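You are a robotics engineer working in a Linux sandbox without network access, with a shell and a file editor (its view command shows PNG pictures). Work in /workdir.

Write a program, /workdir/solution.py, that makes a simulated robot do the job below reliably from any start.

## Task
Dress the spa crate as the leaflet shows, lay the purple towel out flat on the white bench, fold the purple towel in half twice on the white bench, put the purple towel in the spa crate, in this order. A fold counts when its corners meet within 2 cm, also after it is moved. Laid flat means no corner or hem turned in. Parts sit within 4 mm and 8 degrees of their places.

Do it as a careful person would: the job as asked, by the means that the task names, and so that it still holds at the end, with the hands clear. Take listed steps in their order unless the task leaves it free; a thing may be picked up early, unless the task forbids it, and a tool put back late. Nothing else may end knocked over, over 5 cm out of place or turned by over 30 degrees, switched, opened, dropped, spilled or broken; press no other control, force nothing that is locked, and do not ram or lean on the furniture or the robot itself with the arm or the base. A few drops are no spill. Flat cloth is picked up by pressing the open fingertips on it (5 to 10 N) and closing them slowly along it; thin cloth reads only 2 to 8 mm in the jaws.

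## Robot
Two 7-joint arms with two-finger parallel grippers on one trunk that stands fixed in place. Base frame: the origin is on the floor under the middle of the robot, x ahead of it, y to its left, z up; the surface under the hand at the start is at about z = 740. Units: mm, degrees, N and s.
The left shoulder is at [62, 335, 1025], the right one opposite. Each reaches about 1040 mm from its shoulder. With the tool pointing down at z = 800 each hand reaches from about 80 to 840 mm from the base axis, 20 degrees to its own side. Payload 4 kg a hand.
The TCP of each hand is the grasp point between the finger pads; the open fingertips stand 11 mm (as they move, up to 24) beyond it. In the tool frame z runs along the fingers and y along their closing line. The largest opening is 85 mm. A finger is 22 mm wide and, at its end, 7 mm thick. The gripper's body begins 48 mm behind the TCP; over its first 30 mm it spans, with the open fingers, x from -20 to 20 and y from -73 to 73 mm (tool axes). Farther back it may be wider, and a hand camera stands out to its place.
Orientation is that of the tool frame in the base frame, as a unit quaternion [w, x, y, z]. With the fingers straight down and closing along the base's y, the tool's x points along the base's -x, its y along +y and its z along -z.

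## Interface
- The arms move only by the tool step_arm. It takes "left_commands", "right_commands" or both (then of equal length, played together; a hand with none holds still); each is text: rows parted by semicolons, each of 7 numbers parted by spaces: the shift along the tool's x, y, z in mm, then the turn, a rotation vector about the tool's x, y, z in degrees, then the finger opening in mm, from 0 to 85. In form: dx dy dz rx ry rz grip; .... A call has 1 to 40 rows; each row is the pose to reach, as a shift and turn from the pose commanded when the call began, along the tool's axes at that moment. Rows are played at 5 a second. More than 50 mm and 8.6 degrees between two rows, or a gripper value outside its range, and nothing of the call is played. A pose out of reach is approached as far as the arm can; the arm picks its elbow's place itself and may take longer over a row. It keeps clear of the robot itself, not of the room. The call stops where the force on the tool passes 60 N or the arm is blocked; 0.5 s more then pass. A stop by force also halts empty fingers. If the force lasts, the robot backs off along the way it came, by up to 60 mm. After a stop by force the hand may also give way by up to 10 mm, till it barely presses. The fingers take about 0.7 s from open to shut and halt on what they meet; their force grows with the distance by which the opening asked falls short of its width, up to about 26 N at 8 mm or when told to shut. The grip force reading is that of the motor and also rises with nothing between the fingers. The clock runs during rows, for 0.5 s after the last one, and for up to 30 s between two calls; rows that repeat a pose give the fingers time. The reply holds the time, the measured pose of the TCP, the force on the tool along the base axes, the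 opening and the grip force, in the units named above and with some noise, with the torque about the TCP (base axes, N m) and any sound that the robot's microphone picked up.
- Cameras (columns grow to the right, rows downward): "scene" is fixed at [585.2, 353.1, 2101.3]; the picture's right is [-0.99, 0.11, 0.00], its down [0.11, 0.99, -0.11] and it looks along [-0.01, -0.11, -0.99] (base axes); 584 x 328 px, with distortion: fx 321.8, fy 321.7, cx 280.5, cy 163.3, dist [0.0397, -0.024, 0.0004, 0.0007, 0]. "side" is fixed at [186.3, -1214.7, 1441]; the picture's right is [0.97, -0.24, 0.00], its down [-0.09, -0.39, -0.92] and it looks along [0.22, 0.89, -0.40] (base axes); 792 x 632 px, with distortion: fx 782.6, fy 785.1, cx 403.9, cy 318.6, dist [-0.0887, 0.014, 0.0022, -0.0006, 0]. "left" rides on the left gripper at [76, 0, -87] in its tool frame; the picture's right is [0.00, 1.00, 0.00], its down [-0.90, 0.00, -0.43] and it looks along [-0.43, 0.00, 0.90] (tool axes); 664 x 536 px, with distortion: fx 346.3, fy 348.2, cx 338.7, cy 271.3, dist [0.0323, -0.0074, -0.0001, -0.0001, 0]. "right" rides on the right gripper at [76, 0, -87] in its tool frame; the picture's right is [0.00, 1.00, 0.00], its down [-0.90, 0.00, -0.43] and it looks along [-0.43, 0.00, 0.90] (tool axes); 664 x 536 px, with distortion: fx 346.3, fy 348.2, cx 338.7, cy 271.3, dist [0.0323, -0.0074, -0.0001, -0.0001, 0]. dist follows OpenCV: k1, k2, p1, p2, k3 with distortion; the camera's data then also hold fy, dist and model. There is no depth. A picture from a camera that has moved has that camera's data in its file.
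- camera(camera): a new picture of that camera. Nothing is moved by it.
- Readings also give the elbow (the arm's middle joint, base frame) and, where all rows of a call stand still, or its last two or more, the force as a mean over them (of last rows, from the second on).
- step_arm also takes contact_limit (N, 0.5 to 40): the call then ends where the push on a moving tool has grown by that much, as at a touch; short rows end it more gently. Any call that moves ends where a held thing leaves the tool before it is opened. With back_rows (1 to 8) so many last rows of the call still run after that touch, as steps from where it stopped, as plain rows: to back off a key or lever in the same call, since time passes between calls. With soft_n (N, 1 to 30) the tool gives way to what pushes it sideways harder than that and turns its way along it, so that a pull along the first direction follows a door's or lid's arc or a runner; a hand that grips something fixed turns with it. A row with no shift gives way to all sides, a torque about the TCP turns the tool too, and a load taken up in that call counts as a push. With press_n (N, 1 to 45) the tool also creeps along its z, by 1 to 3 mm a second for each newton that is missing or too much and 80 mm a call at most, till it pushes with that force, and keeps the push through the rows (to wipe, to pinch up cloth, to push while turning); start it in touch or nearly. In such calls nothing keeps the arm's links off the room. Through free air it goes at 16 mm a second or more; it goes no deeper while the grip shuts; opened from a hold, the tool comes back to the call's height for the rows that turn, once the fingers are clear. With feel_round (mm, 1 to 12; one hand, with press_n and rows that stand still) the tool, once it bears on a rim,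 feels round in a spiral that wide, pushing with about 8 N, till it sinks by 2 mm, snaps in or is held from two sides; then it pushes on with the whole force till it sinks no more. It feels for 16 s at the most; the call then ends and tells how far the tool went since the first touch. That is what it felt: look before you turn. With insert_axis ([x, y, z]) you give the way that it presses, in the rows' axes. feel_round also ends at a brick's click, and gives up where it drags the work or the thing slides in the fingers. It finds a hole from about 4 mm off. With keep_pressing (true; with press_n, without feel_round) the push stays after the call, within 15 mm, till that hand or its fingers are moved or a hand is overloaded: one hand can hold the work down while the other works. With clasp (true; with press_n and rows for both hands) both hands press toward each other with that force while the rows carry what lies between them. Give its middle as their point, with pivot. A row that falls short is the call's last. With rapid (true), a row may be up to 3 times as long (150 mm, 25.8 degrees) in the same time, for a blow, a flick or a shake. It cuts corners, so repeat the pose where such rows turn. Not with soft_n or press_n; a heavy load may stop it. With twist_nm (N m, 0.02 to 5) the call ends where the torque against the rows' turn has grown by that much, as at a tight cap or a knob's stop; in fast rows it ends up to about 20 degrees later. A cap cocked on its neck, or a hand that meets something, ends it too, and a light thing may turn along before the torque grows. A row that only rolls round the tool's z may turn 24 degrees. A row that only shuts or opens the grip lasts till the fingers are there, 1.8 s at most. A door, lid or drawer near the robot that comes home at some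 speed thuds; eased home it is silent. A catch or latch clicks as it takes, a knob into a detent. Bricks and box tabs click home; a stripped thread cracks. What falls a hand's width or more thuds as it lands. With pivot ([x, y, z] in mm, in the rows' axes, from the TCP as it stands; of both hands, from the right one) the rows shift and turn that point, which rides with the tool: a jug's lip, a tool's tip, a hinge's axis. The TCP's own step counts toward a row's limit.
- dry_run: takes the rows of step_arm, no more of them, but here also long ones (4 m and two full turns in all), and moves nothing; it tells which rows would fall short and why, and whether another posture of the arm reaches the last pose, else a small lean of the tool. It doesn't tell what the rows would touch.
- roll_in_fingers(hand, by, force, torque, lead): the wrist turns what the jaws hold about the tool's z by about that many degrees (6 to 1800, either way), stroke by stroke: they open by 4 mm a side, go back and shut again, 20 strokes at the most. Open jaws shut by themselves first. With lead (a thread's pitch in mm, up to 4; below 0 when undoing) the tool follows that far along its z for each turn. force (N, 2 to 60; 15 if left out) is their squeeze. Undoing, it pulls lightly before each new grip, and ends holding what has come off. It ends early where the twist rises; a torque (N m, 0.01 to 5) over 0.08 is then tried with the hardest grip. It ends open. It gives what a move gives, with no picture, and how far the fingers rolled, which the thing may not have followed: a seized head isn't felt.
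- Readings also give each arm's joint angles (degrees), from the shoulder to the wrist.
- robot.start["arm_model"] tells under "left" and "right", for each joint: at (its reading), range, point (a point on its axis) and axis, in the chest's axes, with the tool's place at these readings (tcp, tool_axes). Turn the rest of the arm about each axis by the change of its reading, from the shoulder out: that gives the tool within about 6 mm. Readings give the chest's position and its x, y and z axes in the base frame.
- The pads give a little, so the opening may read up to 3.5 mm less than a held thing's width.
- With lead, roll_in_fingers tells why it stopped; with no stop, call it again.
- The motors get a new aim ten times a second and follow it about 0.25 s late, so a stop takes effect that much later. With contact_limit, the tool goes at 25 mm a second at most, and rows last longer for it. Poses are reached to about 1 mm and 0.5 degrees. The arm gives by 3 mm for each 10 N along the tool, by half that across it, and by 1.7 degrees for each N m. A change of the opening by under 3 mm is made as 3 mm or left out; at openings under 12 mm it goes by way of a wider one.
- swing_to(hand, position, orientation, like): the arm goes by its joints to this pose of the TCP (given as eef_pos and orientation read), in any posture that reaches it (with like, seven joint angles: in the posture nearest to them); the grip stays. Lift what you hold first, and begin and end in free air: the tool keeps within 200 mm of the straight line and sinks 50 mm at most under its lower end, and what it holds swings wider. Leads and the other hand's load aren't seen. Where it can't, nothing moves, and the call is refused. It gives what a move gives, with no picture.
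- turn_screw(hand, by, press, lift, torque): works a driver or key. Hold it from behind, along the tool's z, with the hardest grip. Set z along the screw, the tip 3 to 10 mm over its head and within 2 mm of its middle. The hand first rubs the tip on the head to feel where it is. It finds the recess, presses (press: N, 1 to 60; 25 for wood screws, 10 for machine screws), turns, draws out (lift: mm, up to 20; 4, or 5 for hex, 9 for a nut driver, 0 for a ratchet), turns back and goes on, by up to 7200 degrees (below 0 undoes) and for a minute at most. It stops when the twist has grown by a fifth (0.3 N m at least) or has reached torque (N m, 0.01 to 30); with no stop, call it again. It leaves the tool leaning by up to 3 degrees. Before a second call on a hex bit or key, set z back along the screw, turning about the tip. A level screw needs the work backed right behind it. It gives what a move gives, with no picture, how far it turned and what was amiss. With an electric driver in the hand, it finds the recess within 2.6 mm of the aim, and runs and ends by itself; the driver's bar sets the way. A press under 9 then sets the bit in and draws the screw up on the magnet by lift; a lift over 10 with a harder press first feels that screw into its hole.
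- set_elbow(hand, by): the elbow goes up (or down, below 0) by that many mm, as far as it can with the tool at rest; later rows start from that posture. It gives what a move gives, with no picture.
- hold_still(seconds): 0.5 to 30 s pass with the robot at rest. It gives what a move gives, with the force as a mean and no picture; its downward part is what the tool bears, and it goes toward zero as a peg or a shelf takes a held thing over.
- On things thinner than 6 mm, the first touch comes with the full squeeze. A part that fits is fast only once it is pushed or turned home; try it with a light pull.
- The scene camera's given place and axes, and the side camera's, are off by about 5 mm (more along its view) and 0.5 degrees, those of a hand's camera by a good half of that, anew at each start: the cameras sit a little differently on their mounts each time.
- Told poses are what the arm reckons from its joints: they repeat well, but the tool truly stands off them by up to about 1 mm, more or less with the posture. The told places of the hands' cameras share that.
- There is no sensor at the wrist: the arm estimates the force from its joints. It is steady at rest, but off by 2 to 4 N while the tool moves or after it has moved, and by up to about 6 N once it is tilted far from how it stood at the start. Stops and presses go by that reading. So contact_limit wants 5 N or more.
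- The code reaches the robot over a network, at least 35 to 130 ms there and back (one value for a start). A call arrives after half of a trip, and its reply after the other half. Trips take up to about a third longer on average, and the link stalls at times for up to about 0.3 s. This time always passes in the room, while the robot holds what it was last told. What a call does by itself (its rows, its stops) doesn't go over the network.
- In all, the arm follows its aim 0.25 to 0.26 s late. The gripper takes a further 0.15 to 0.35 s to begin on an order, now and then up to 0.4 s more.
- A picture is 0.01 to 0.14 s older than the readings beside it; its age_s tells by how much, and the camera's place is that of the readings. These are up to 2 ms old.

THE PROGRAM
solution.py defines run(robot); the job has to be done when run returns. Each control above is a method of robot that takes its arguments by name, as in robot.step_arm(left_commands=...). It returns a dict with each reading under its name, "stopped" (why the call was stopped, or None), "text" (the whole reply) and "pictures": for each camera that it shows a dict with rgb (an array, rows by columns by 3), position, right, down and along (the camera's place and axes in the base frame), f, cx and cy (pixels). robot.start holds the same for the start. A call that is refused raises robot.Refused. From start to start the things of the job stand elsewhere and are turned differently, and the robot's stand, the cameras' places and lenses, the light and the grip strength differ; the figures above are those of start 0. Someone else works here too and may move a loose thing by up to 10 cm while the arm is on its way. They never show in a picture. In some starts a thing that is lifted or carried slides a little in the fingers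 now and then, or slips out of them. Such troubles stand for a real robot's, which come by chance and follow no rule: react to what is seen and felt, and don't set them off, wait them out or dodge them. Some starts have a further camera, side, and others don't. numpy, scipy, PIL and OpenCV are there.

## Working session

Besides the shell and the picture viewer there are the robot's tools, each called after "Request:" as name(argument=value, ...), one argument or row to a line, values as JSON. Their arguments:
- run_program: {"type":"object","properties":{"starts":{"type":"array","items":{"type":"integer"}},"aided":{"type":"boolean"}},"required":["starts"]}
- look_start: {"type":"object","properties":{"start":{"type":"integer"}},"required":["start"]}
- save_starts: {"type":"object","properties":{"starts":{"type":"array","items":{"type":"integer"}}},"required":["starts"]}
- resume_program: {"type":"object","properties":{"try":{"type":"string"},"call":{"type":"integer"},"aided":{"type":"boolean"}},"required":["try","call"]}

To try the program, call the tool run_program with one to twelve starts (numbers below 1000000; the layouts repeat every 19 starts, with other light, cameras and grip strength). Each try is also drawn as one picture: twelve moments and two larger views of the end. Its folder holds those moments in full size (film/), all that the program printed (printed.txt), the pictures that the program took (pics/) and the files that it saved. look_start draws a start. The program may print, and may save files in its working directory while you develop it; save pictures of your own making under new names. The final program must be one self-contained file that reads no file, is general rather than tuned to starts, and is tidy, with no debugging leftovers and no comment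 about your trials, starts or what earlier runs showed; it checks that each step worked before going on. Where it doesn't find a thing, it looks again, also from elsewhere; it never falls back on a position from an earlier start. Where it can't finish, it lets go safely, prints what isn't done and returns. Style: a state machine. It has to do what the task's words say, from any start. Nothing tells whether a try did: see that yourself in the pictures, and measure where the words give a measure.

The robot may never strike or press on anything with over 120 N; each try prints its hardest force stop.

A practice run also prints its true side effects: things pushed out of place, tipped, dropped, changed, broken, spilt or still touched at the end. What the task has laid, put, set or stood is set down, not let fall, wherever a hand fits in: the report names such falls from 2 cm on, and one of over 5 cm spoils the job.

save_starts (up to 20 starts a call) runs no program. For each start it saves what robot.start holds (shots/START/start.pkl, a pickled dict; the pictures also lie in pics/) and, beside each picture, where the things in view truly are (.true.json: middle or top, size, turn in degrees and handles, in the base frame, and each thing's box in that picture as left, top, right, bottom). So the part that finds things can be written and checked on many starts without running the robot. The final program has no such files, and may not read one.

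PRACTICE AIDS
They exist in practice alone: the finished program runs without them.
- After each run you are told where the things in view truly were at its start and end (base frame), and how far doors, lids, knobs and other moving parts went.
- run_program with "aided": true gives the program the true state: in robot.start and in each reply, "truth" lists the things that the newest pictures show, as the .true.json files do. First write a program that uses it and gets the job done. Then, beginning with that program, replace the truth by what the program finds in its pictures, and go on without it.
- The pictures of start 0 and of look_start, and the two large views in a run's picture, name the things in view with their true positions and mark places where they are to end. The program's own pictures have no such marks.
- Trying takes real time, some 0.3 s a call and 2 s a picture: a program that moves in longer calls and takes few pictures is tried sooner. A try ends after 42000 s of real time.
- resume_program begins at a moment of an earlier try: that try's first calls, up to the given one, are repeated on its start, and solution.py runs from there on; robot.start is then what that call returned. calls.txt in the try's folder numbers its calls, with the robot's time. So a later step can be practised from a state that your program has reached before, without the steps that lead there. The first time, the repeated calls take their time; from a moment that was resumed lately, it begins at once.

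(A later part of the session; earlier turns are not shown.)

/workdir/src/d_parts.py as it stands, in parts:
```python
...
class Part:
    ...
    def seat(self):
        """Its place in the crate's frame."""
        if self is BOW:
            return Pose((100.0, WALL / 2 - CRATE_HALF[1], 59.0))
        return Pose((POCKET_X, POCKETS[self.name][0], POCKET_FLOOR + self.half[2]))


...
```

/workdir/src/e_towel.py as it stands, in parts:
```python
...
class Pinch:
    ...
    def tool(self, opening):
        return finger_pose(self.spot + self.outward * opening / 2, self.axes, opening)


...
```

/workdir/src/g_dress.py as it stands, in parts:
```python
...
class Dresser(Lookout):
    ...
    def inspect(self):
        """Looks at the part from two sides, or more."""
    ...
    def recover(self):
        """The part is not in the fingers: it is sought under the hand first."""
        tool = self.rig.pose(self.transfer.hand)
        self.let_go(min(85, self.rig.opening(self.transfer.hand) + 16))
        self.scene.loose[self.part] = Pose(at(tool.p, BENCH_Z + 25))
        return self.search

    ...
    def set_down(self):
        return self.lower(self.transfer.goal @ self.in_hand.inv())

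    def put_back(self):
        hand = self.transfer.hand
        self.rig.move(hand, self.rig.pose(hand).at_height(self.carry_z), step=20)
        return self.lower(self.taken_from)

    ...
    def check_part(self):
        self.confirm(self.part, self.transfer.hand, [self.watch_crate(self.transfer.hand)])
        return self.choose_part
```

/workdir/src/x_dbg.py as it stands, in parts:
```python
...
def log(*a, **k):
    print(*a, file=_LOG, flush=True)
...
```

Request:
run_program(
  starts=[0,2,3,4,7,12,13,14,15,16,17,18],
  aided=true,
)

```text
start 0: the program ran to its end; ended at 1117 s after 466 calls; force stops 0; side effects: none; picture: runs/018_start0/film.png
truly, at the start (base frame, mm): spa crate middle [465.0, 143.0, 758.0], turned 110.0 degrees; citrus lotion bottle middle [389.0, -158.0, 795.0], turned -134.0 degrees; bath salts jar middle [537.0, -316.0, 774.0], turned -156.0 degrees; guest soap middle [604.0, -182.0, 782.0], turned -92.0 degrees; red votive candle middle [814.0, -5.0, 765.0], turned 92.0 degrees; yellow clip bow middle [713.0, -162.0, 761.0], turned 162.0 degrees; purple towel middle [573.0, 425.0, 761.0], its own corners [[469.0, 380.0, 745.0], [573.0, 347.0, 745.0], [685.0, 324.0, 746.0], [488.0, 408.0, 794.0]], 28% lying open; white bench top [588.0, 190.0, 740.0], turned -90.0 degrees; spa crate top [455.0, 171.0, 745.0], turned 110.0 degrees; spa crate leaflet middle [875.0, 261.0, 873.0], turned -84.0 degrees
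truly, at the end (base frame, mm): spa crate middle [464.0, 142.0, 758.0], turned 110.0 degrees; citrus lotion bottle middle [413.0, 17.0, 803.0], turned -141.0 degrees; bath salts jar middle [470.0, 39.0, 782.0], turned -98.0 degrees; guest soap middle [528.0, 61.0, 782.0], turned -69.0 degrees; red votive candle middle [586.0, 83.0, 773.0], turned 40.0 degrees; yellow clip bow middle [549.0, 281.0, 801.0], turned 109.0 degrees; purple towel middle [552.0, 549.0, 747.0], its own corners [[680.0, 647.0, 747.0], [537.0, 786.0, 743.0], [680.0, 400.0, 748.0], [409.0, 363.0, 743.0]], 59% lying open; white bench top [588.0, 190.0, 740.0], turned -90.0 degrees; spa crate top [453.0, 171.0, 745.0], turned 110.0 degrees; spa crate leaflet middle [875.0, 261.0, 873.0], turned -84.0 degrees

start 2: the program ran to its end; ended at 696 s after 309 calls; force stops 0; side effects: none; picture: runs/018_start2/film.png
truly, at the start (base frame, mm): spa crate middle [526.0, 110.0, 758.0], turned -108.0 degrees; citrus lotion bottle middle [685.0, -315.0, 795.0], turned 58.0 degrees; bath salts jar middle [511.0, -144.0, 782.0], turned -65.0 degrees; guest soap middle [517.0, -242.0, 782.0], turned -43.0 degrees; red votive candle middle [696.0, -249.0, 765.0], turned -167.0 degrees; yellow clip bow middle [385.0, -219.0, 757.0], turned 78.0 degrees; purple towel middle [615.0, 377.0, 761.0], its own corners [[516.0, 322.0, 746.0], [622.0, 302.0, 744.0], [748.0, 299.0, 747.0], [550.0, 383.0, 792.0]], 28% lying open; white bench top [588.0, 190.0, 740.0], turned -90.0 degrees; spa crate top [517.0, 81.0, 745.0], turned -108.0 degrees; spa goods board middle [522.0, -184.0, 753.0], turned -89.0 degrees; spa crate leaflet middle [852.0, 277.0, 873.0], turned -89.0 degrees
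truly, at the end (base frame, mm): spa crate middle [526.0, 113.0, 758.0], turned -108.0 degrees; citrus lotion bottle middle [646.0, 179.0, 803.0], turned 107.0 degrees; bath salts jar middle [586.0, 198.0, 782.0], turned -107.0 degrees; guest soap middle [529.0, 216.0, 782.0], turned 72.0 degrees; red votive candle middle [468.0, 236.0, 773.0], turned -63.0 degrees; yellow clip bow middle [373.0, 58.0, 799.0], turned -110.0 degrees; purple towel middle [523.0, 98.0, 761.0], its own corners [[553.0, -7.0, 750.0], [542.0, 13.0, 748.0], [552.0, -7.0, 762.0], [570.0, -8.0, 759.0]], 25% lying open; white bench top [588.0, 190.0, 740.0], turned -90.0 degrees; spa crate top [517.0, 84.0, 745.0], turned -108.0 degrees; tulle frill middle [339.0, -638.0, 971.0]; fern gift bag back handle middle [317.0, -650.0, 1009.0], turned -90.0 degrees; fern gift bag front handle middle [271.0, -655.0, 1003.0], turned -88.0 degrees; bottle cap middle [294.0, -616.0, 914.0], turned -83.0 degrees; tulle frill middle [337.0, -670.0, 975.0]; fern gift bow middle [253.0, -659.0, 986.0], turned -88.0 degrees; lilac gift bag back handle middle [545.0, -727.0, 1002.0], turned -91.0 degrees

start 3: the program ran to its end; ended at 569 s after 275 calls; force stops 0; side effects: none; picture: runs/018_start3/film.png
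truly, at the start (base frame, mm): spa crate middle [651.0, 79.0, 758.0], turned 90.0 degrees; citrus lotion bottle middle [755.0, -160.0, 795.0], turned 143.0 degrees; bath salts jar middle [494.0, -299.0, 763.0], turned 7.0 degrees; guest soap middle [390.0, 45.0, 774.0], turned -88.0 degrees; red votive candle middle [713.0, -283.0, 765.0], turned 96.0 degrees; yellow clip bow middle [446.0, -121.0, 761.0], turned -153.0 degrees; purple towel middle [633.0, 405.0, 759.0], its own corners [[519.0, 386.0, 745.0], [604.0, 336.0, 744.0], [734.0, 266.0, 743.0], [549.0, 428.0, 800.0]], 29% lying open; white bench top [588.0, 190.0, 740.0], turned -90.0 degrees; spa crate top [651.0, 109.0, 745.0], turned 90.0 degrees; spa goods board middle [492.0, -172.0, 753.0], turned -80.0 degrees
truly, at the end (base frame, mm): spa crate middle [650.0, 79.0, 758.0], turned 90.0 degrees; citrus lotion bottle middle [557.0, -19.0, 803.0], turned 103.0 degrees; bath salts jar middle [619.0, -19.0, 782.0], turned 148.0 degrees; guest soap middle [681.0, -19.0, 782.0], turned -91.0 degrees; red votive candle middle [743.0, -19.0, 773.0], turned -157.0 degrees; yellow clip bow middle [779.0, 178.0, 801.0], turned 91.0 degrees; purple towel middle [633.0, 405.0, 759.0], its own corners [[519.0, 386.0, 745.0], [604.0, 336.0, 744.0], [734.0, 266.0, 743.0], [549.0, 428.0, 800.0]], 29% lying open; white bench top [588.0, 190.0, 740.0], turned -90.0 degrees; spa crate top [651.0, 110.0, 745.0], turned 90.0 degrees; spa crate leaflet middle [902.0, 210.0, 873.0], turned -90.0 degrees; spa goods board middle [492.0, -172.0, 753.0], turned -80.0 degrees

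start 4: the program ran to its end; ended at 714 s after 353 calls; force stops 0; side effects: none; picture: runs/018_start4/film.png
truly, at the start (base frame, mm): spa crate middle [501.0, 67.0, 758.0], turned -89.0 degrees; citrus lotion bottle middle [596.0, -131.0, 803.0], turned 123.0 degrees; bath salts jar middle [412.0, -246.0, 774.0], turned 99.0 degrees; guest soap middle [803.0, -233.0, 774.0], turned -106.0 degrees; red votive candle middle [790.0, -160.0, 760.0], turned 89.0 degrees; yellow clip bow middle [766.0, -312.0, 753.0], turned 151.0 degrees; purple towel middle [608.0, 366.0, 762.0], its own corners [[510.0, 312.0, 746.0], [622.0, 290.0, 743.0], [737.0, 286.0, 746.0], [544.0, 382.0, 783.0]], 27% lying open; white bench top [588.0, 190.0, 740.0], turned -90.0 degrees; spa crate top [501.0, 37.0, 745.0], turned -89.0 degrees; tulle frill middle [339.0, -638.0, 971.0]; lilac gift bag back handle middle [545.0, -727.0, 1002.0], turned -91.0 degrees; fern gift bag back handle middle [317.0, -650.0, 1009.0], turned -90.0 degrees; tulle frill middle [337.0, -670.0, 975.0]; lilac gift bag front handle middle [510.0, -736.0, 997.0], turned -89.0 degrees; peony gift bag back handle middle [472.0, -755.0, 1022.0], turned -92.0 degrees; lilac gift bow middle [492.0, -754.0, 1000.0], turned -89.0 degrees
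truly, at the end (base frame, mm): spa crate middle [503.0, 67.0, 758.0], turned -89.0 degrees; citrus lotion bottle middle [595.0, 169.0, 803.0], turned 38.0 degrees; bath salts jar middle [533.0, 167.0, 782.0], turned -34.0 degrees; guest soap middle [471.0, 167.0, 782.0], turned -89.0 degrees; red votive candle middle [408.0, 165.0, 773.0], turned -141.0 degrees; yellow clip bow middle [377.0, -38.0, 799.0], turned -90.0 degrees; purple towel middle [608.0, 366.0, 762.0], its own corners [[510.0, 312.0, 746.0], [622.0, 290.0, 743.0], [737.0, 286.0, 746.0], [544.0, 382.0, 783.0]], 27% lying open; white bench top [588.0, 190.0, 740.0], turned -90.0 degrees; spa crate top [504.0, 37.0, 745.0], turned -89.0 degrees; spa goods board middle [638.0, -187.0, 753.0], turned -91.0 degrees

start 7: the program ran to its end; ended at 1102 s after 453 calls; force stops 0; side effects: none; picture: runs/018_start7/film.png
truly, at the start (base frame, mm): spa crate middle [532.0, 115.0, 758.0], turned 174.0 degrees; citrus lotion bottle middle [837.0, -261.0, 795.0], turned 25.0 degrees; bath salts jar middle [485.0, -171.0, 782.0], turned 45.0 degrees; guest soap middle [596.0, -172.0, 782.0], turned 60.0 degrees; red votive candle middle [521.0, -319.0, 760.0], turned 6.0 degrees; yellow clip bow middle [399.0, -246.0, 757.0], turned -130.0 degrees; purple towel middle [641.0, 438.0, 761.0], its own corners [[529.0, 401.0, 746.0], [618.0, 362.0, 745.0], [731.0, 318.0, 744.0], [563.0, 440.0, 800.0]], 27% lying open; white bench top [588.0, 190.0, 740.0], turned -90.0 degrees; spa crate top [501.0, 119.0, 745.0], turned 174.0 degrees; spa goods board middle [541.0, -202.0, 753.0], turned -84.0 degrees; spa crate leaflet middle [872.0, 327.0, 873.0], turned -95.0 degrees
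truly, at the end (base frame, mm): spa crate middle [530.0, 116.0, 758.0], turned 175.0 degrees; citrus lotion bottle middle [621.0, 16.0, 803.0], turned 179.0 degrees; bath salts jar middle [627.0, 78.0, 782.0], turned -57.0 degrees; guest soap middle [630.0, 140.0, 782.0], turned -5.0 degrees; red votive candle middle [636.0, 202.0, 773.0], turned 77.0 degrees; yellow clip bow middle [440.0, 252.0, 799.0], turned 174.0 degrees; purple towel middle [396.0, 543.0, 748.0], its own corners [[521.0, 465.0, 749.0], [311.0, 314.0, 744.0], [555.0, 626.0, 752.0], [424.0, 723.0, 743.0]], 51% lying open; white bench top [588.0, 190.0, 740.0], turned -90.0 degrees; spa crate top [499.0, 118.0, 745.0], turned 175.0 degrees

start 12: the program ran to its end; ended at 1111 s after 493 calls; force stops 0; side effects: none; picture: runs/018_start12/film.png
truly, at the start (base frame, mm): spa crate middle [474.0, 116.0, 758.0], turned 59.0 degrees; citrus lotion bottle middle [769.0, -174.0, 795.0], turned 90.0 degrees; bath salts jar middle [677.0, -153.0, 763.0], turned 117.0 degrees; guest soap middle [593.0, -124.0, 782.0], turned 52.0 degrees; red votive candle middle [479.0, -295.0, 769.0], turned -53.0 degrees; yellow clip bow middle [382.0, -235.0, 758.0], turned 96.0 degrees; purple towel middle [629.0, 426.0, 762.0], its own corners [[527.0, 391.0, 743.0], [626.0, 349.0, 743.0], [750.0, 329.0, 748.0], [553.0, 424.0, 796.0]], 27% lying open; white bench top [588.0, 190.0, 740.0], turned -90.0 degrees; spa crate top [490.0, 142.0, 745.0], turned 59.0 degrees; tulle frill middle [339.0, -638.0, 971.0]; lilac gift bag back handle middle [545.0, -727.0, 1002.0], turned -91.0 degrees; tulle frill middle [337.0, -670.0, 975.0]; lilac gift bag front handle middle [510.0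, -736.0, 997.0], turned -89.0 degrees; fern gift bag back handle middle [317.0, -650.0, 1009.0], turned -90.0 degrees; peony gift bag back handle middle [472.0, -755.0, 1022.0], turned -92.0 degrees; lilac gift bow middle [492.0, -754.0, 1000.0], turned -89.0 degrees
truly, at the end (base frame, mm): spa crate middle [474.0, 118.0, 758.0], turned 60.0 degrees; citrus lotion bottle middle [345.0, 79.0, 803.0], turned -75.0 degrees; bath salts jar middle [397.0, 48.0, 782.0], turned -67.0 degrees; guest soap middle [450.0, 18.0, 782.0], turned 59.0 degrees; red votive candle middle [505.0, -14.0, 773.0], turned 43.0 degrees; yellow clip bow middle [635.0, 139.0, 801.0], turned 59.0 degrees; purple towel middle [352.0, 519.0, 752.0], its own corners [[310.0, 702.0, 783.0], [326.0, 723.0, 764.0], [449.0, 342.0, 743.0], [328.0, 382.0, 761.0]], 42% lying open; white bench top [588.0, 190.0, 740.0], turned -90.0 degrees; spa crate top [489.0, 144.0, 745.0], turned 60.0 degrees; tulle frill middle [339.0, -638.0, 971.0]; fern gift bag back handle middle [317.0, -650.0, 1009.0], turned -90.0 degrees; fern gift bag front handle middle [271.0, -655.0, 1003.0], turned -88.0 degrees; bottle cap middle [294.0, -616.0, 914.0], turned -83.0 degrees; tulle frill middle [337.0, -670.0, 975.0]; fern gift bow middle [253.0, -659.0, 986.0], turned -88.0 degrees; lilac gift bag back handle middle [545.0, -727.0, 1002.0], turned -91.0 degrees

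start 13: the program ran to its end; ended at 1119 s after 486 calls; force stops 0; side effects: none; picture: runs/018_start13/film.png
truly, at the start (base frame, mm): spa crate middle [438.0, 106.0, 758.0], turned 150.0 degrees; citrus lotion bottle middle [676.0, -143.0, 803.0], turned -93.0 degrees; bath salts jar middle [780.0, -297.0, 774.0], turned -167.0 degrees; guest soap middle [429.0, -221.0, 774.0], turned -79.0 degrees; red votive candle middle [583.0, -347.0, 765.0], turned -174.0 degrees; yellow clip bow middle [789.0, -156.0, 753.0], turned -46.0 degrees; purple towel middle [623.0, 454.0, 762.0], its own corners [[538.0, 374.0, 746.0], [651.0, 383.0, 744.0], [772.0, 407.0, 747.0], [551.0, 434.0, 776.0]], 28% lying open; white bench top [588.0, 190.0, 740.0], turned -90.0 degrees; spa crate top [412.0, 122.0, 745.0], turned 150.0 degrees; tulle frill middle [339.0, -638.0, 971.0]; fern gift bag back handle middle [317.0, -650.0, 1009.0], turned -90.0 degrees; peony gift bag back handle middle [472.0, -755.0, 1022.0], turned -92.0 degrees; tulle frill middle [337.0, -670.0, 975.0]; lilac gift bag back handle middle [545.0, -727.0, 1002.0], turned -91.0 degrees; lilac gift bag front handle middle [510.0, -736.0, 997.0], turned -89.0 degrees; lilac gift bow middle [492.0, -754.0, 1000.0], turned -89.0 degrees
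truly, at the end (base frame, mm): spa crate middle [441.0, 104.0, 758.0], turned 150.0 degrees; citrus lotion bottle middle [479.0, -27.0, 803.0], turned 40.0 degrees; bath salts jar middle [511.0, 28.0, 782.0], turned -131.0 degrees; guest soap middle [542.0, 80.0, 782.0], turned 150.0 degrees; red votive candle middle [575.0, 134.0, 773.0], turned 102.0 degrees; yellow clip bow middle [420.0, 265.0, 799.0], turned 149.0 degrees; purple towel middle [343.0, 536.0, 749.0], its own corners [[414.0, 641.0, 747.0], [288.0, 750.0, 756.0], [525.0, 455.0, 747.0], [306.0, 288.0, 750.0]], 60% lying open; white bench top [588.0, 190.0, 740.0], turned -90.0 degrees; spa crate top [415.0, 120.0, 745.0], turned 150.0 degrees; spa crate leaflet middle [875.0, 279.0, 873.0], turned -95.0 degrees

start 14: the program ran to its end; ended at 657 s after 316 calls; force stops 0; side effects: spa board is still touched; picture: runs/018_start14/film.png
truly, at the start (base frame, mm): spa crate middle [576.0, 109.0, 758.0], turned -113.0 degrees; citrus lotion bottle middle [344.0, -47.0, 795.0], turned 90.0 degrees; bath salts jar middle [626.0, -197.0, 782.0], turned -70.0 degrees; guest soap middle [528.0, -132.0, 782.0], turned 77.0 degrees; red votive candle middle [829.0, -180.0, 765.0], turned -45.0 degrees; yellow clip bow middle [418.0, -224.0, 753.0], turned 14.0 degrees; purple towel middle [558.0, 421.0, 761.0], its own corners [[448.0, 383.0, 745.0], [545.0, 341.0, 745.0], [692.0, 325.0, 743.0], [469.0, 436.0, 799.0]], 27% lying open; white bench top [588.0, 190.0, 740.0], turned -90.0 degrees; spa crate top [564.0, 81.0, 745.0], turned -113.0 degrees; spa goods board middle [583.0, -180.0, 753.0], turned -90.0 degrees
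truly, at the end (base frame, mm): spa crate middle [249.0, -205.0, 782.0], turned 54.0 degrees; citrus lotion bottle middle [111.0, -234.0, 815.0], turned 39.0 degrees; bath salts jar middle [164.0, -269.0, 794.0], turned 100.0 degrees; guest soap middle [212.0, -306.0, 794.0], turned -126.0 degrees; red votive candle middle [265.0, -342.0, 785.0], turned 170.0 degrees; yellow clip bow middle [408.0, -205.0, 835.0], turned 56.0 degrees; purple towel middle [558.0, 421.0, 761.0], its own corners [[448.0, 383.0, 745.0], [545.0, 341.0, 745.0], [692.0, 325.0, 743.0], [469.0, 436.0, 799.0]], 27% lying open; white bench top [588.0, 190.0, 740.0], turned -90.0 degrees; spa crate top [268.0, -179.0, 772.0], turned 54.0 degrees; spa goods board middle [213.0, -248.0, 753.0], turned 159.0 degrees

start 15: the program ran to its end; ended at 748 s after 355 calls; force stops 0; side effects: none; picture: runs/018_start15/film.png
truly, at the start (base frame, mm): spa crate middle [540.0, 124.0, 758.0], turned 170.0 degrees; citrus lotion bottle middle [709.0, -228.0, 803.0], turned 46.0 degrees; bath salts jar middle [508.0, -293.0, 774.0], turned -170.0 degrees; guest soap middle [589.0, -115.0, 782.0], turned -39.0 degrees; red votive candle middle [671.0, -59.0, 760.0], turned -178.0 degrees; yellow clip bow middle [497.0, -109.0, 761.0], turned 1.0 degrees; purple towel middle [601.0, 403.0, 761.0], its own corners [[495.0, 362.0, 745.0], [597.0, 324.0, 745.0], [706.0, 294.0, 748.0], [519.0, 389.0, 801.0]], 28% lying open; white bench top [588.0, 190.0, 740.0], turned -90.0 degrees; spa crate top [510.0, 130.0, 745.0], turned 170.0 degrees; tulle frill middle [339.0, -638.0, 971.0]; lilac gift bag back handle middle [545.0, -727.0, 1002.0], turned -91.0 degrees; lilac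 gift bag front handle middle [510.0, -736.0, 997.0], turned -89.0 degrees; fern gift bag back handle middle [317.0, -650.0, 1009.0], turned -90.0 degrees; peony gift bag back handle middle [472.0, -755.0, 1022.0], turned -92.0 degrees; tulle frill middle [337.0, -670.0, 975.0]; lilac gift bow middle [492.0, -754.0, 1000.0], turned -89.0 degrees
truly, at the end (base frame, mm): spa crate middle [540.0, 123.0, 758.0], turned 170.0 degrees; citrus lotion bottle middle [622.0, 14.0, 803.0], turned 59.0 degrees; bath salts jar middle [633.0, 76.0, 782.0], turned 111.0 degrees; guest soap middle [644.0, 137.0, 782.0], turned -10.0 degrees; red votive candle middle [654.0, 198.0, 773.0], turned 72.0 degrees; yellow clip bow middle [463.0, 266.0, 801.0], turned 170.0 degrees; purple towel middle [519.0, 126.0, 758.0], its own corners [[429.0, 59.0, 770.0], [428.0, 39.0, 754.0], [432.0, 56.0, 754.0], [424.0, 61.0, 748.0]], 27% lying open; white bench top [588.0, 190.0, 740.0], turned -90.0 degrees; spa crate top [510.0, 128.0, 745.0], turned 170.0 degrees; tulle frill middle [339.0, -638.0, 971.0]; fern gift bag back handle middle [317.0, -650.0, 1009.0], turned -90.0 degrees; fern gift bag front handle middle [271.0, -655.0, 1003.0], turned -88.0 degrees; bottle cap middle [294.0, -616.0, 914.0], turned -83.0 degrees; tulle frill middle [337.0, -670.0, 975.0]; fern gift bow middle [253.0, -659.0, 986.0], turned -88.0 degrees; lilac gift bag back handle middle [545.0, -727.0, 1002.0], turned -91.0 degrees

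start 16: the program ran to its end; ended at 701 s after 320 calls; force stops 0; side effects: none; picture: runs/018_start16/film.png
truly, at the start (base frame, mm): spa crate middle [514.0, 129.0, 758.0], turned 161.0 degrees; citrus lotion bottle middle [585.0, -118.0, 803.0], turned -71.0 degrees; bath salts jar middle [752.0, -187.0, 774.0], turned 8.0 degrees; guest soap middle [834.0, -187.0, 774.0], turned -156.0 degrees; red votive candle middle [554.0, -280.0, 765.0], turned -4.0 degrees; yellow clip bow middle [409.0, -201.0, 760.0], turned -81.0 degrees; purple towel middle [552.0, 429.0, 760.0], its own corners [[442.0, 392.0, 745.0], [537.0, 350.0, 744.0], [675.0, 315.0, 749.0], [462.0, 440.0, 803.0]], 30% lying open; white bench top [588.0, 190.0, 740.0], turned -90.0 degrees; spa crate top [485.0, 139.0, 745.0], turned 161.0 degrees; tulle frill middle [339.0, -638.0, 971.0]; lilac gift bag back handle middle [545.0, -727.0, 1002.0], turned -91.0 degrees; fern gift bag back handle middle [317.0, -650.0, 1009.0], turned -90.0 degrees; peony gift bag back handle middle [472.0, -755.0, 1022.0], turned -92.0 degrees; lilac gift bag front handle middle [510.0, -736.0, 997.0], turned -89.0 degrees; tulle frill middle [337.0, -670.0, 975.0]; lilac gift bow middle [492.0, -754.0, 1000.0], turned -89.0 degrees
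truly, at the end (base frame, mm): spa crate middle [512.0, 129.0, 758.0], turned 161.0 degrees; citrus lotion bottle middle [577.0, 10.0, 803.0], turned 84.0 degrees; bath salts jar middle [595.0, 69.0, 782.0], turned 10.0 degrees; guest soap middle [616.0, 127.0, 782.0], turned 162.0 degrees; red votive candle middle [636.0, 186.0, 773.0], turned -62.0 degrees; yellow clip bow middle [458.0, 282.0, 799.0], turned 161.0 degrees; purple towel middle [510.0, 127.0, 767.0], its own corners [[402.0, 102.0, 748.0], [400.0, 89.0, 748.0], [447.0, 63.0, 748.0], [442.0, 120.0, 748.0]], 22% lying open; white bench top [588.0, 190.0, 740.0], turned -90.0 degrees; spa crate top [483.0, 139.0, 745.0], turned 161.0 degrees; tulle frill middle [339.0, -638.0, 971.0]; fern gift bag back handle middle [317.0, -650.0, 1009.0], turned -90.0 degrees; fern gift bag front handle middle [271.0, -655.0, 1003.0], turned -88.0 degrees; bottle cap middle [294.0, -616.0, 914.0], turned -83.0 degrees; tulle frill middle [337.0, -670.0, 975.0]; fern gift bow middle [253.0, -659.0, 986.0], turned -88.0 degrees; clear cap middle [300.0, -691.0, 934.0], turned -85.0 degrees

start 17: the program ran to its end; ended at 1107 s after 524 calls; force stops 0; side effects: guest towel is still touched; picture: runs/018_start17/film.png
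truly, at the start (base frame, mm): spa crate middle [592.0, 72.0, 758.0], turned 89.0 degrees; citrus lotion bottle middle [807.0, -184.0, 795.0], turned 47.0 degrees; bath salts jar middle [726.0, -138.0, 774.0], turned -45.0 degrees; guest soap middle [579.0, -128.0, 782.0], turned 123.0 degrees; red votive candle middle [706.0, -337.0, 765.0], turned 149.0 degrees; yellow clip bow middle [377.0, -81.0, 758.0], turned 6.0 degrees; purple towel middle [591.0, 449.0, 761.0], its own corners [[490.0, 392.0, 745.0], [599.0, 368.0, 745.0], [707.0, 364.0, 747.0], [517.0, 434.0, 781.0]], 28% lying open; white bench top [588.0, 190.0, 740.0], turned -90.0 degrees; spa crate top [593.0, 102.0, 745.0], turned 89.0 degrees; spa goods board middle [498.0, -165.0, 753.0], turned -98.0 degrees
truly, at the end (base frame, mm): spa crate middle [591.0, 73.0, 758.0], turned 90.0 degrees; citrus lotion bottle middle [500.0, -26.0, 803.0], turned 33.0 degrees; bath salts jar middle [561.0, -25.0, 782.0], turned -159.0 degrees; guest soap middle [624.0, -25.0, 782.0], turned 90.0 degrees; red votive candle middle [685.0, -26.0, 773.0], turned 135.0 degrees; yellow clip bow middle [719.0, 174.0, 801.0], turned 89.0 degrees; purple towel middle [503.0, 512.0, 753.0], its own corners [[540.0, 625.0, 744.0], [545.0, 626.0, 759.0], [546.0, 610.0, 743.0], [549.0, 608.0, 749.0]], 25% lying open; white bench top [588.0, 190.0, 740.0], turned -90.0 degrees; spa crate top [591.0, 104.0, 745.0], turned 90.0 degrees; tulle frill middle [339.0, -638.0, 971.0]; fern gift bag back handle middle [317.0, -650.0, 1009.0], turned -90.0 degrees; fern gift bag front handle middle [271.0, -655.0, 1003.0], turned -88.0 degrees; tulle frill middle [338.0, -669.0, 975.0]; fern gift bow middle [253.0, -659.0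, 986.0], turned -88.0 degrees; lilac gift bag back handle middle [545.0, -727.0, 1002.0], turned -91.0 degrees; peony gift bag back handle middle [472.0, -755.0, 1022.0], turned -92.0 degrees

start 18: the program ran to its end; ended at 1100 s after 505 calls; force stops 0; side effects: none; picture: runs/018_start18/film.png
truly, at the start (base frame, mm): spa crate middle [646.0, 136.0, 758.0], turned 0.0 degrees; citrus lotion bottle middle [642.0, -56.0, 760.0], turned 116.0 degrees; bath salts jar middle [809.0, -111.0, 774.0], turned 173.0 degrees; guest soap middle [548.0, -180.0, 782.0], turned 20.0 degrees; red votive candle middle [705.0, -73.0, 765.0], turned -69.0 degrees; yellow clip bow middle [350.0, -134.0, 758.0], turned -124.0 degrees; purple towel middle [592.0, 451.0, 761.0], its own corners [[486.0, 412.0, 745.0], [587.0, 375.0, 744.0], [684.0, 346.0, 746.0], [519.0, 468.0, 790.0]], 26% lying open; white bench top [588.0, 190.0, 740.0], turned -90.0 degrees; spa crate top [676.0, 136.0, 745.0], turned 0.0 degrees; spa goods board middle [477.0, -121.0, 753.0], turned -83.0 degrees
truly, at the end (base frame, mm): spa crate middle [647.0, 137.0, 758.0], turned -1.0 degrees; citrus lotion bottle middle [550.0, 231.0, 803.0], turned 116.0 degrees; bath salts jar middle [549.0, 170.0, 782.0], turned -166.0 degrees; guest soap middle [547.0, 108.0, 782.0], turned -1.0 degrees; red votive candle middle [546.0, 46.0, 773.0], turned -155.0 degrees; yellow clip bow middle [745.0, 7.0, 801.0], turned -1.0 degrees; purple towel middle [352.0, 473.0, 744.0], its own corners [[542.0, 314.0, 743.0], [275.0, 241.0, 743.0], [184.0, 624.0, 743.0], [393.0, 705.0, 743.0]], 91% lying open; white bench top [588.0, 190.0, 740.0], turned -90.0 degrees; spa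 crate top [677.0, 137.0, 745.0], turned -1.0 degrees; tulle frill middle [339.0, -638.0, 971.0]; fern gift bag back handle middle [317.0, -650.0, 1009.0], turned -90.0 degrees; fern gift bag front handle middle [271.0, -655.0, 1003.0], turned -88.0 degrees; bottle cap middle [294.0, -616.0, 914.0], turned -83.0 degrees; tulle frill middle [337.0, -670.0, 975.0]; fern gift bow middle [253.0, -659.0, 986.0], turned -88.0 degrees; shower gel bottle middle [294.0, -616.0, 837.0], turned -83.0 degrees
```

```bash
cd /workdir; cat > tools/bow <<'E'
#!/bin/bash
r=$1; shift
for s in "$@"; do echo -n "$s: "; awk '/^inspect.*bow/{f=1} /^turn_to/{print; f=0} f' runs/${r}_start$s/log.txt | grep -E "^take|left the tool|^recover|^seat|^set_down|^put_back|BAD|snap|GiveUp:|touch|^check_part|^turn_to|blocked" | sed -E 's/^take #([0-9]+).* (l|r)[a-z]* merit.*seat (T|F).*lean ([0-9]+).*/#\1\2\3\4/; s/^recover.*/x/; s/.*left the tool.*, ([0-9.]+)\)/L\1/; s/^seat.*/SEAT/; s/^set_down.*/down/; s/^put_back.*/back/; s/.*BAD/B/; s/.*snap.*, ([0-9.]+)\], \[.*/snap\1/; s/.*touch.*, ([0-9.]+)\], \[.*/t\1/; s/.*GiveUp: //; s/^check_part.*/chk/; s/^turn_to_towel #[0-9]+ (t=[0-9]+).*/\1/; s/.*blocked.*/BLOCK/; s/ +/ /g' | uniq | tr '\n' ' '; grep "RESULT bow" runs/${r}_start$s/log.txt | cut -c11- | sed -E 's/ +/ /g'; done
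E
chmod +x tools/bow; tools/bow 018 0 2 3 4 7 12 13 14 15 16 17 18
```

```text
0: #134rF40 down t765.7 #152rT45 SEAT t808.2 chk t=364  [1.5 0.6 2. ] tilt 0 yaw -1
2: B #151rF20 down t766.5 #168rT50 SEAT snap798.6 chk t=400  [-0.4 -0.5 0. ] tilt 0 yaw -2
3: #133rF25 down t763.3 #150lT50 SEAT chk B finding the bow failed 6 times  [-1. -1. 2.] tilt 0 yaw 1
4: #223rF25 down t766.1 #241lT55 SEAT chk B finding the bow failed 6 times  [2.8 0.2 0. ] tilt 0 yaw -1
7: B #142lF5 down t767.0 #162lT55 SEAT snap798.4 chk t=390  [1.5 0.4 0. ] tilt 0 yaw -1
12: B #214rF25 down t768.5 #232rT45 SEAT t809.6 t809.8 chk t=526  [-1.3 -0.9 2. ] tilt 0 yaw -1
13: #186rF25 down t764.6 #204lT55 SEAT snap799.5 chk t=472  [-1.3 -0.9 0. ] tilt 0 yaw -1
14: #187rT45 SEAT snap800.0 t800.3 t800.2 t800.5 t800.3 t800.7 back t801.8 B finding the bow failed 6 times  [-6.5 -0.6 36. ] tilt 7 yaw 2
15: #174rF15 down t765.4 #191lT45 SEAT chk t=413  [0.7 0.5 2. ] tilt 0 yaw 0
16: B #154rF15 down t772.3 #171lT55 SEAT snap796.9 chk t=404  [0.9 0.9 0. ] tilt 0 yaw 0
17: #235rF0 down t771.5 #252rT45 SEAT chk t=566  [1. 0. 2.] tilt 0 yaw -1
18: B #164rF20 down t770.8 #181lT45 SEAT chk t=421  [ 0.3 -0.3 2. ] tilt 0 yaw 0
```

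```bash
cd /workdir; ls; wc -l src/*.py; cat tools/lg; cat exp.py
```

```text
build.sh
exp.py
lib0.py
old
pics
runs
shots
solution.py
src
start0
tools
work
   175 src/a_base.py
   181 src/b_view.py
    93 src/c_crate.py
   226 src/d_parts.py
   246 src/e_plan.py
   269 src/e_towel.py
   157 src/f_rig.py
   335 src/g_dress.py
   359 src/h_fold.py
   139 src/x_dbg.py
     4 src/x_ids.py
  2184 total
#!/bin/bash
# lg run starts... : compact logs
r=$1; shift
for s in "$@"; do echo == $s; grep -v -E '^    (crate|pose|follow)|^start' /workdir/runs/${r}_start$s/log.txt | sed -E "s/np.float64//g; s/array//g; s/line [0-9]+, in //g; s/real=[0-9]+//; s/['\"]//g; s/\.([],) ])/\1/g; s/ +/ /g" | grep -v -E "${SKIP:-^zzz}" | cut -c1-${W:-190}; done
def run(robot):
    TUNE['plain'] = START % 2 == 1
    job = Job(Spy(robot)); drive(job, job.survey, 1100); dress_report(); log('END t=%.0f' % job.rig.robot.t, tw(), gaps())
```

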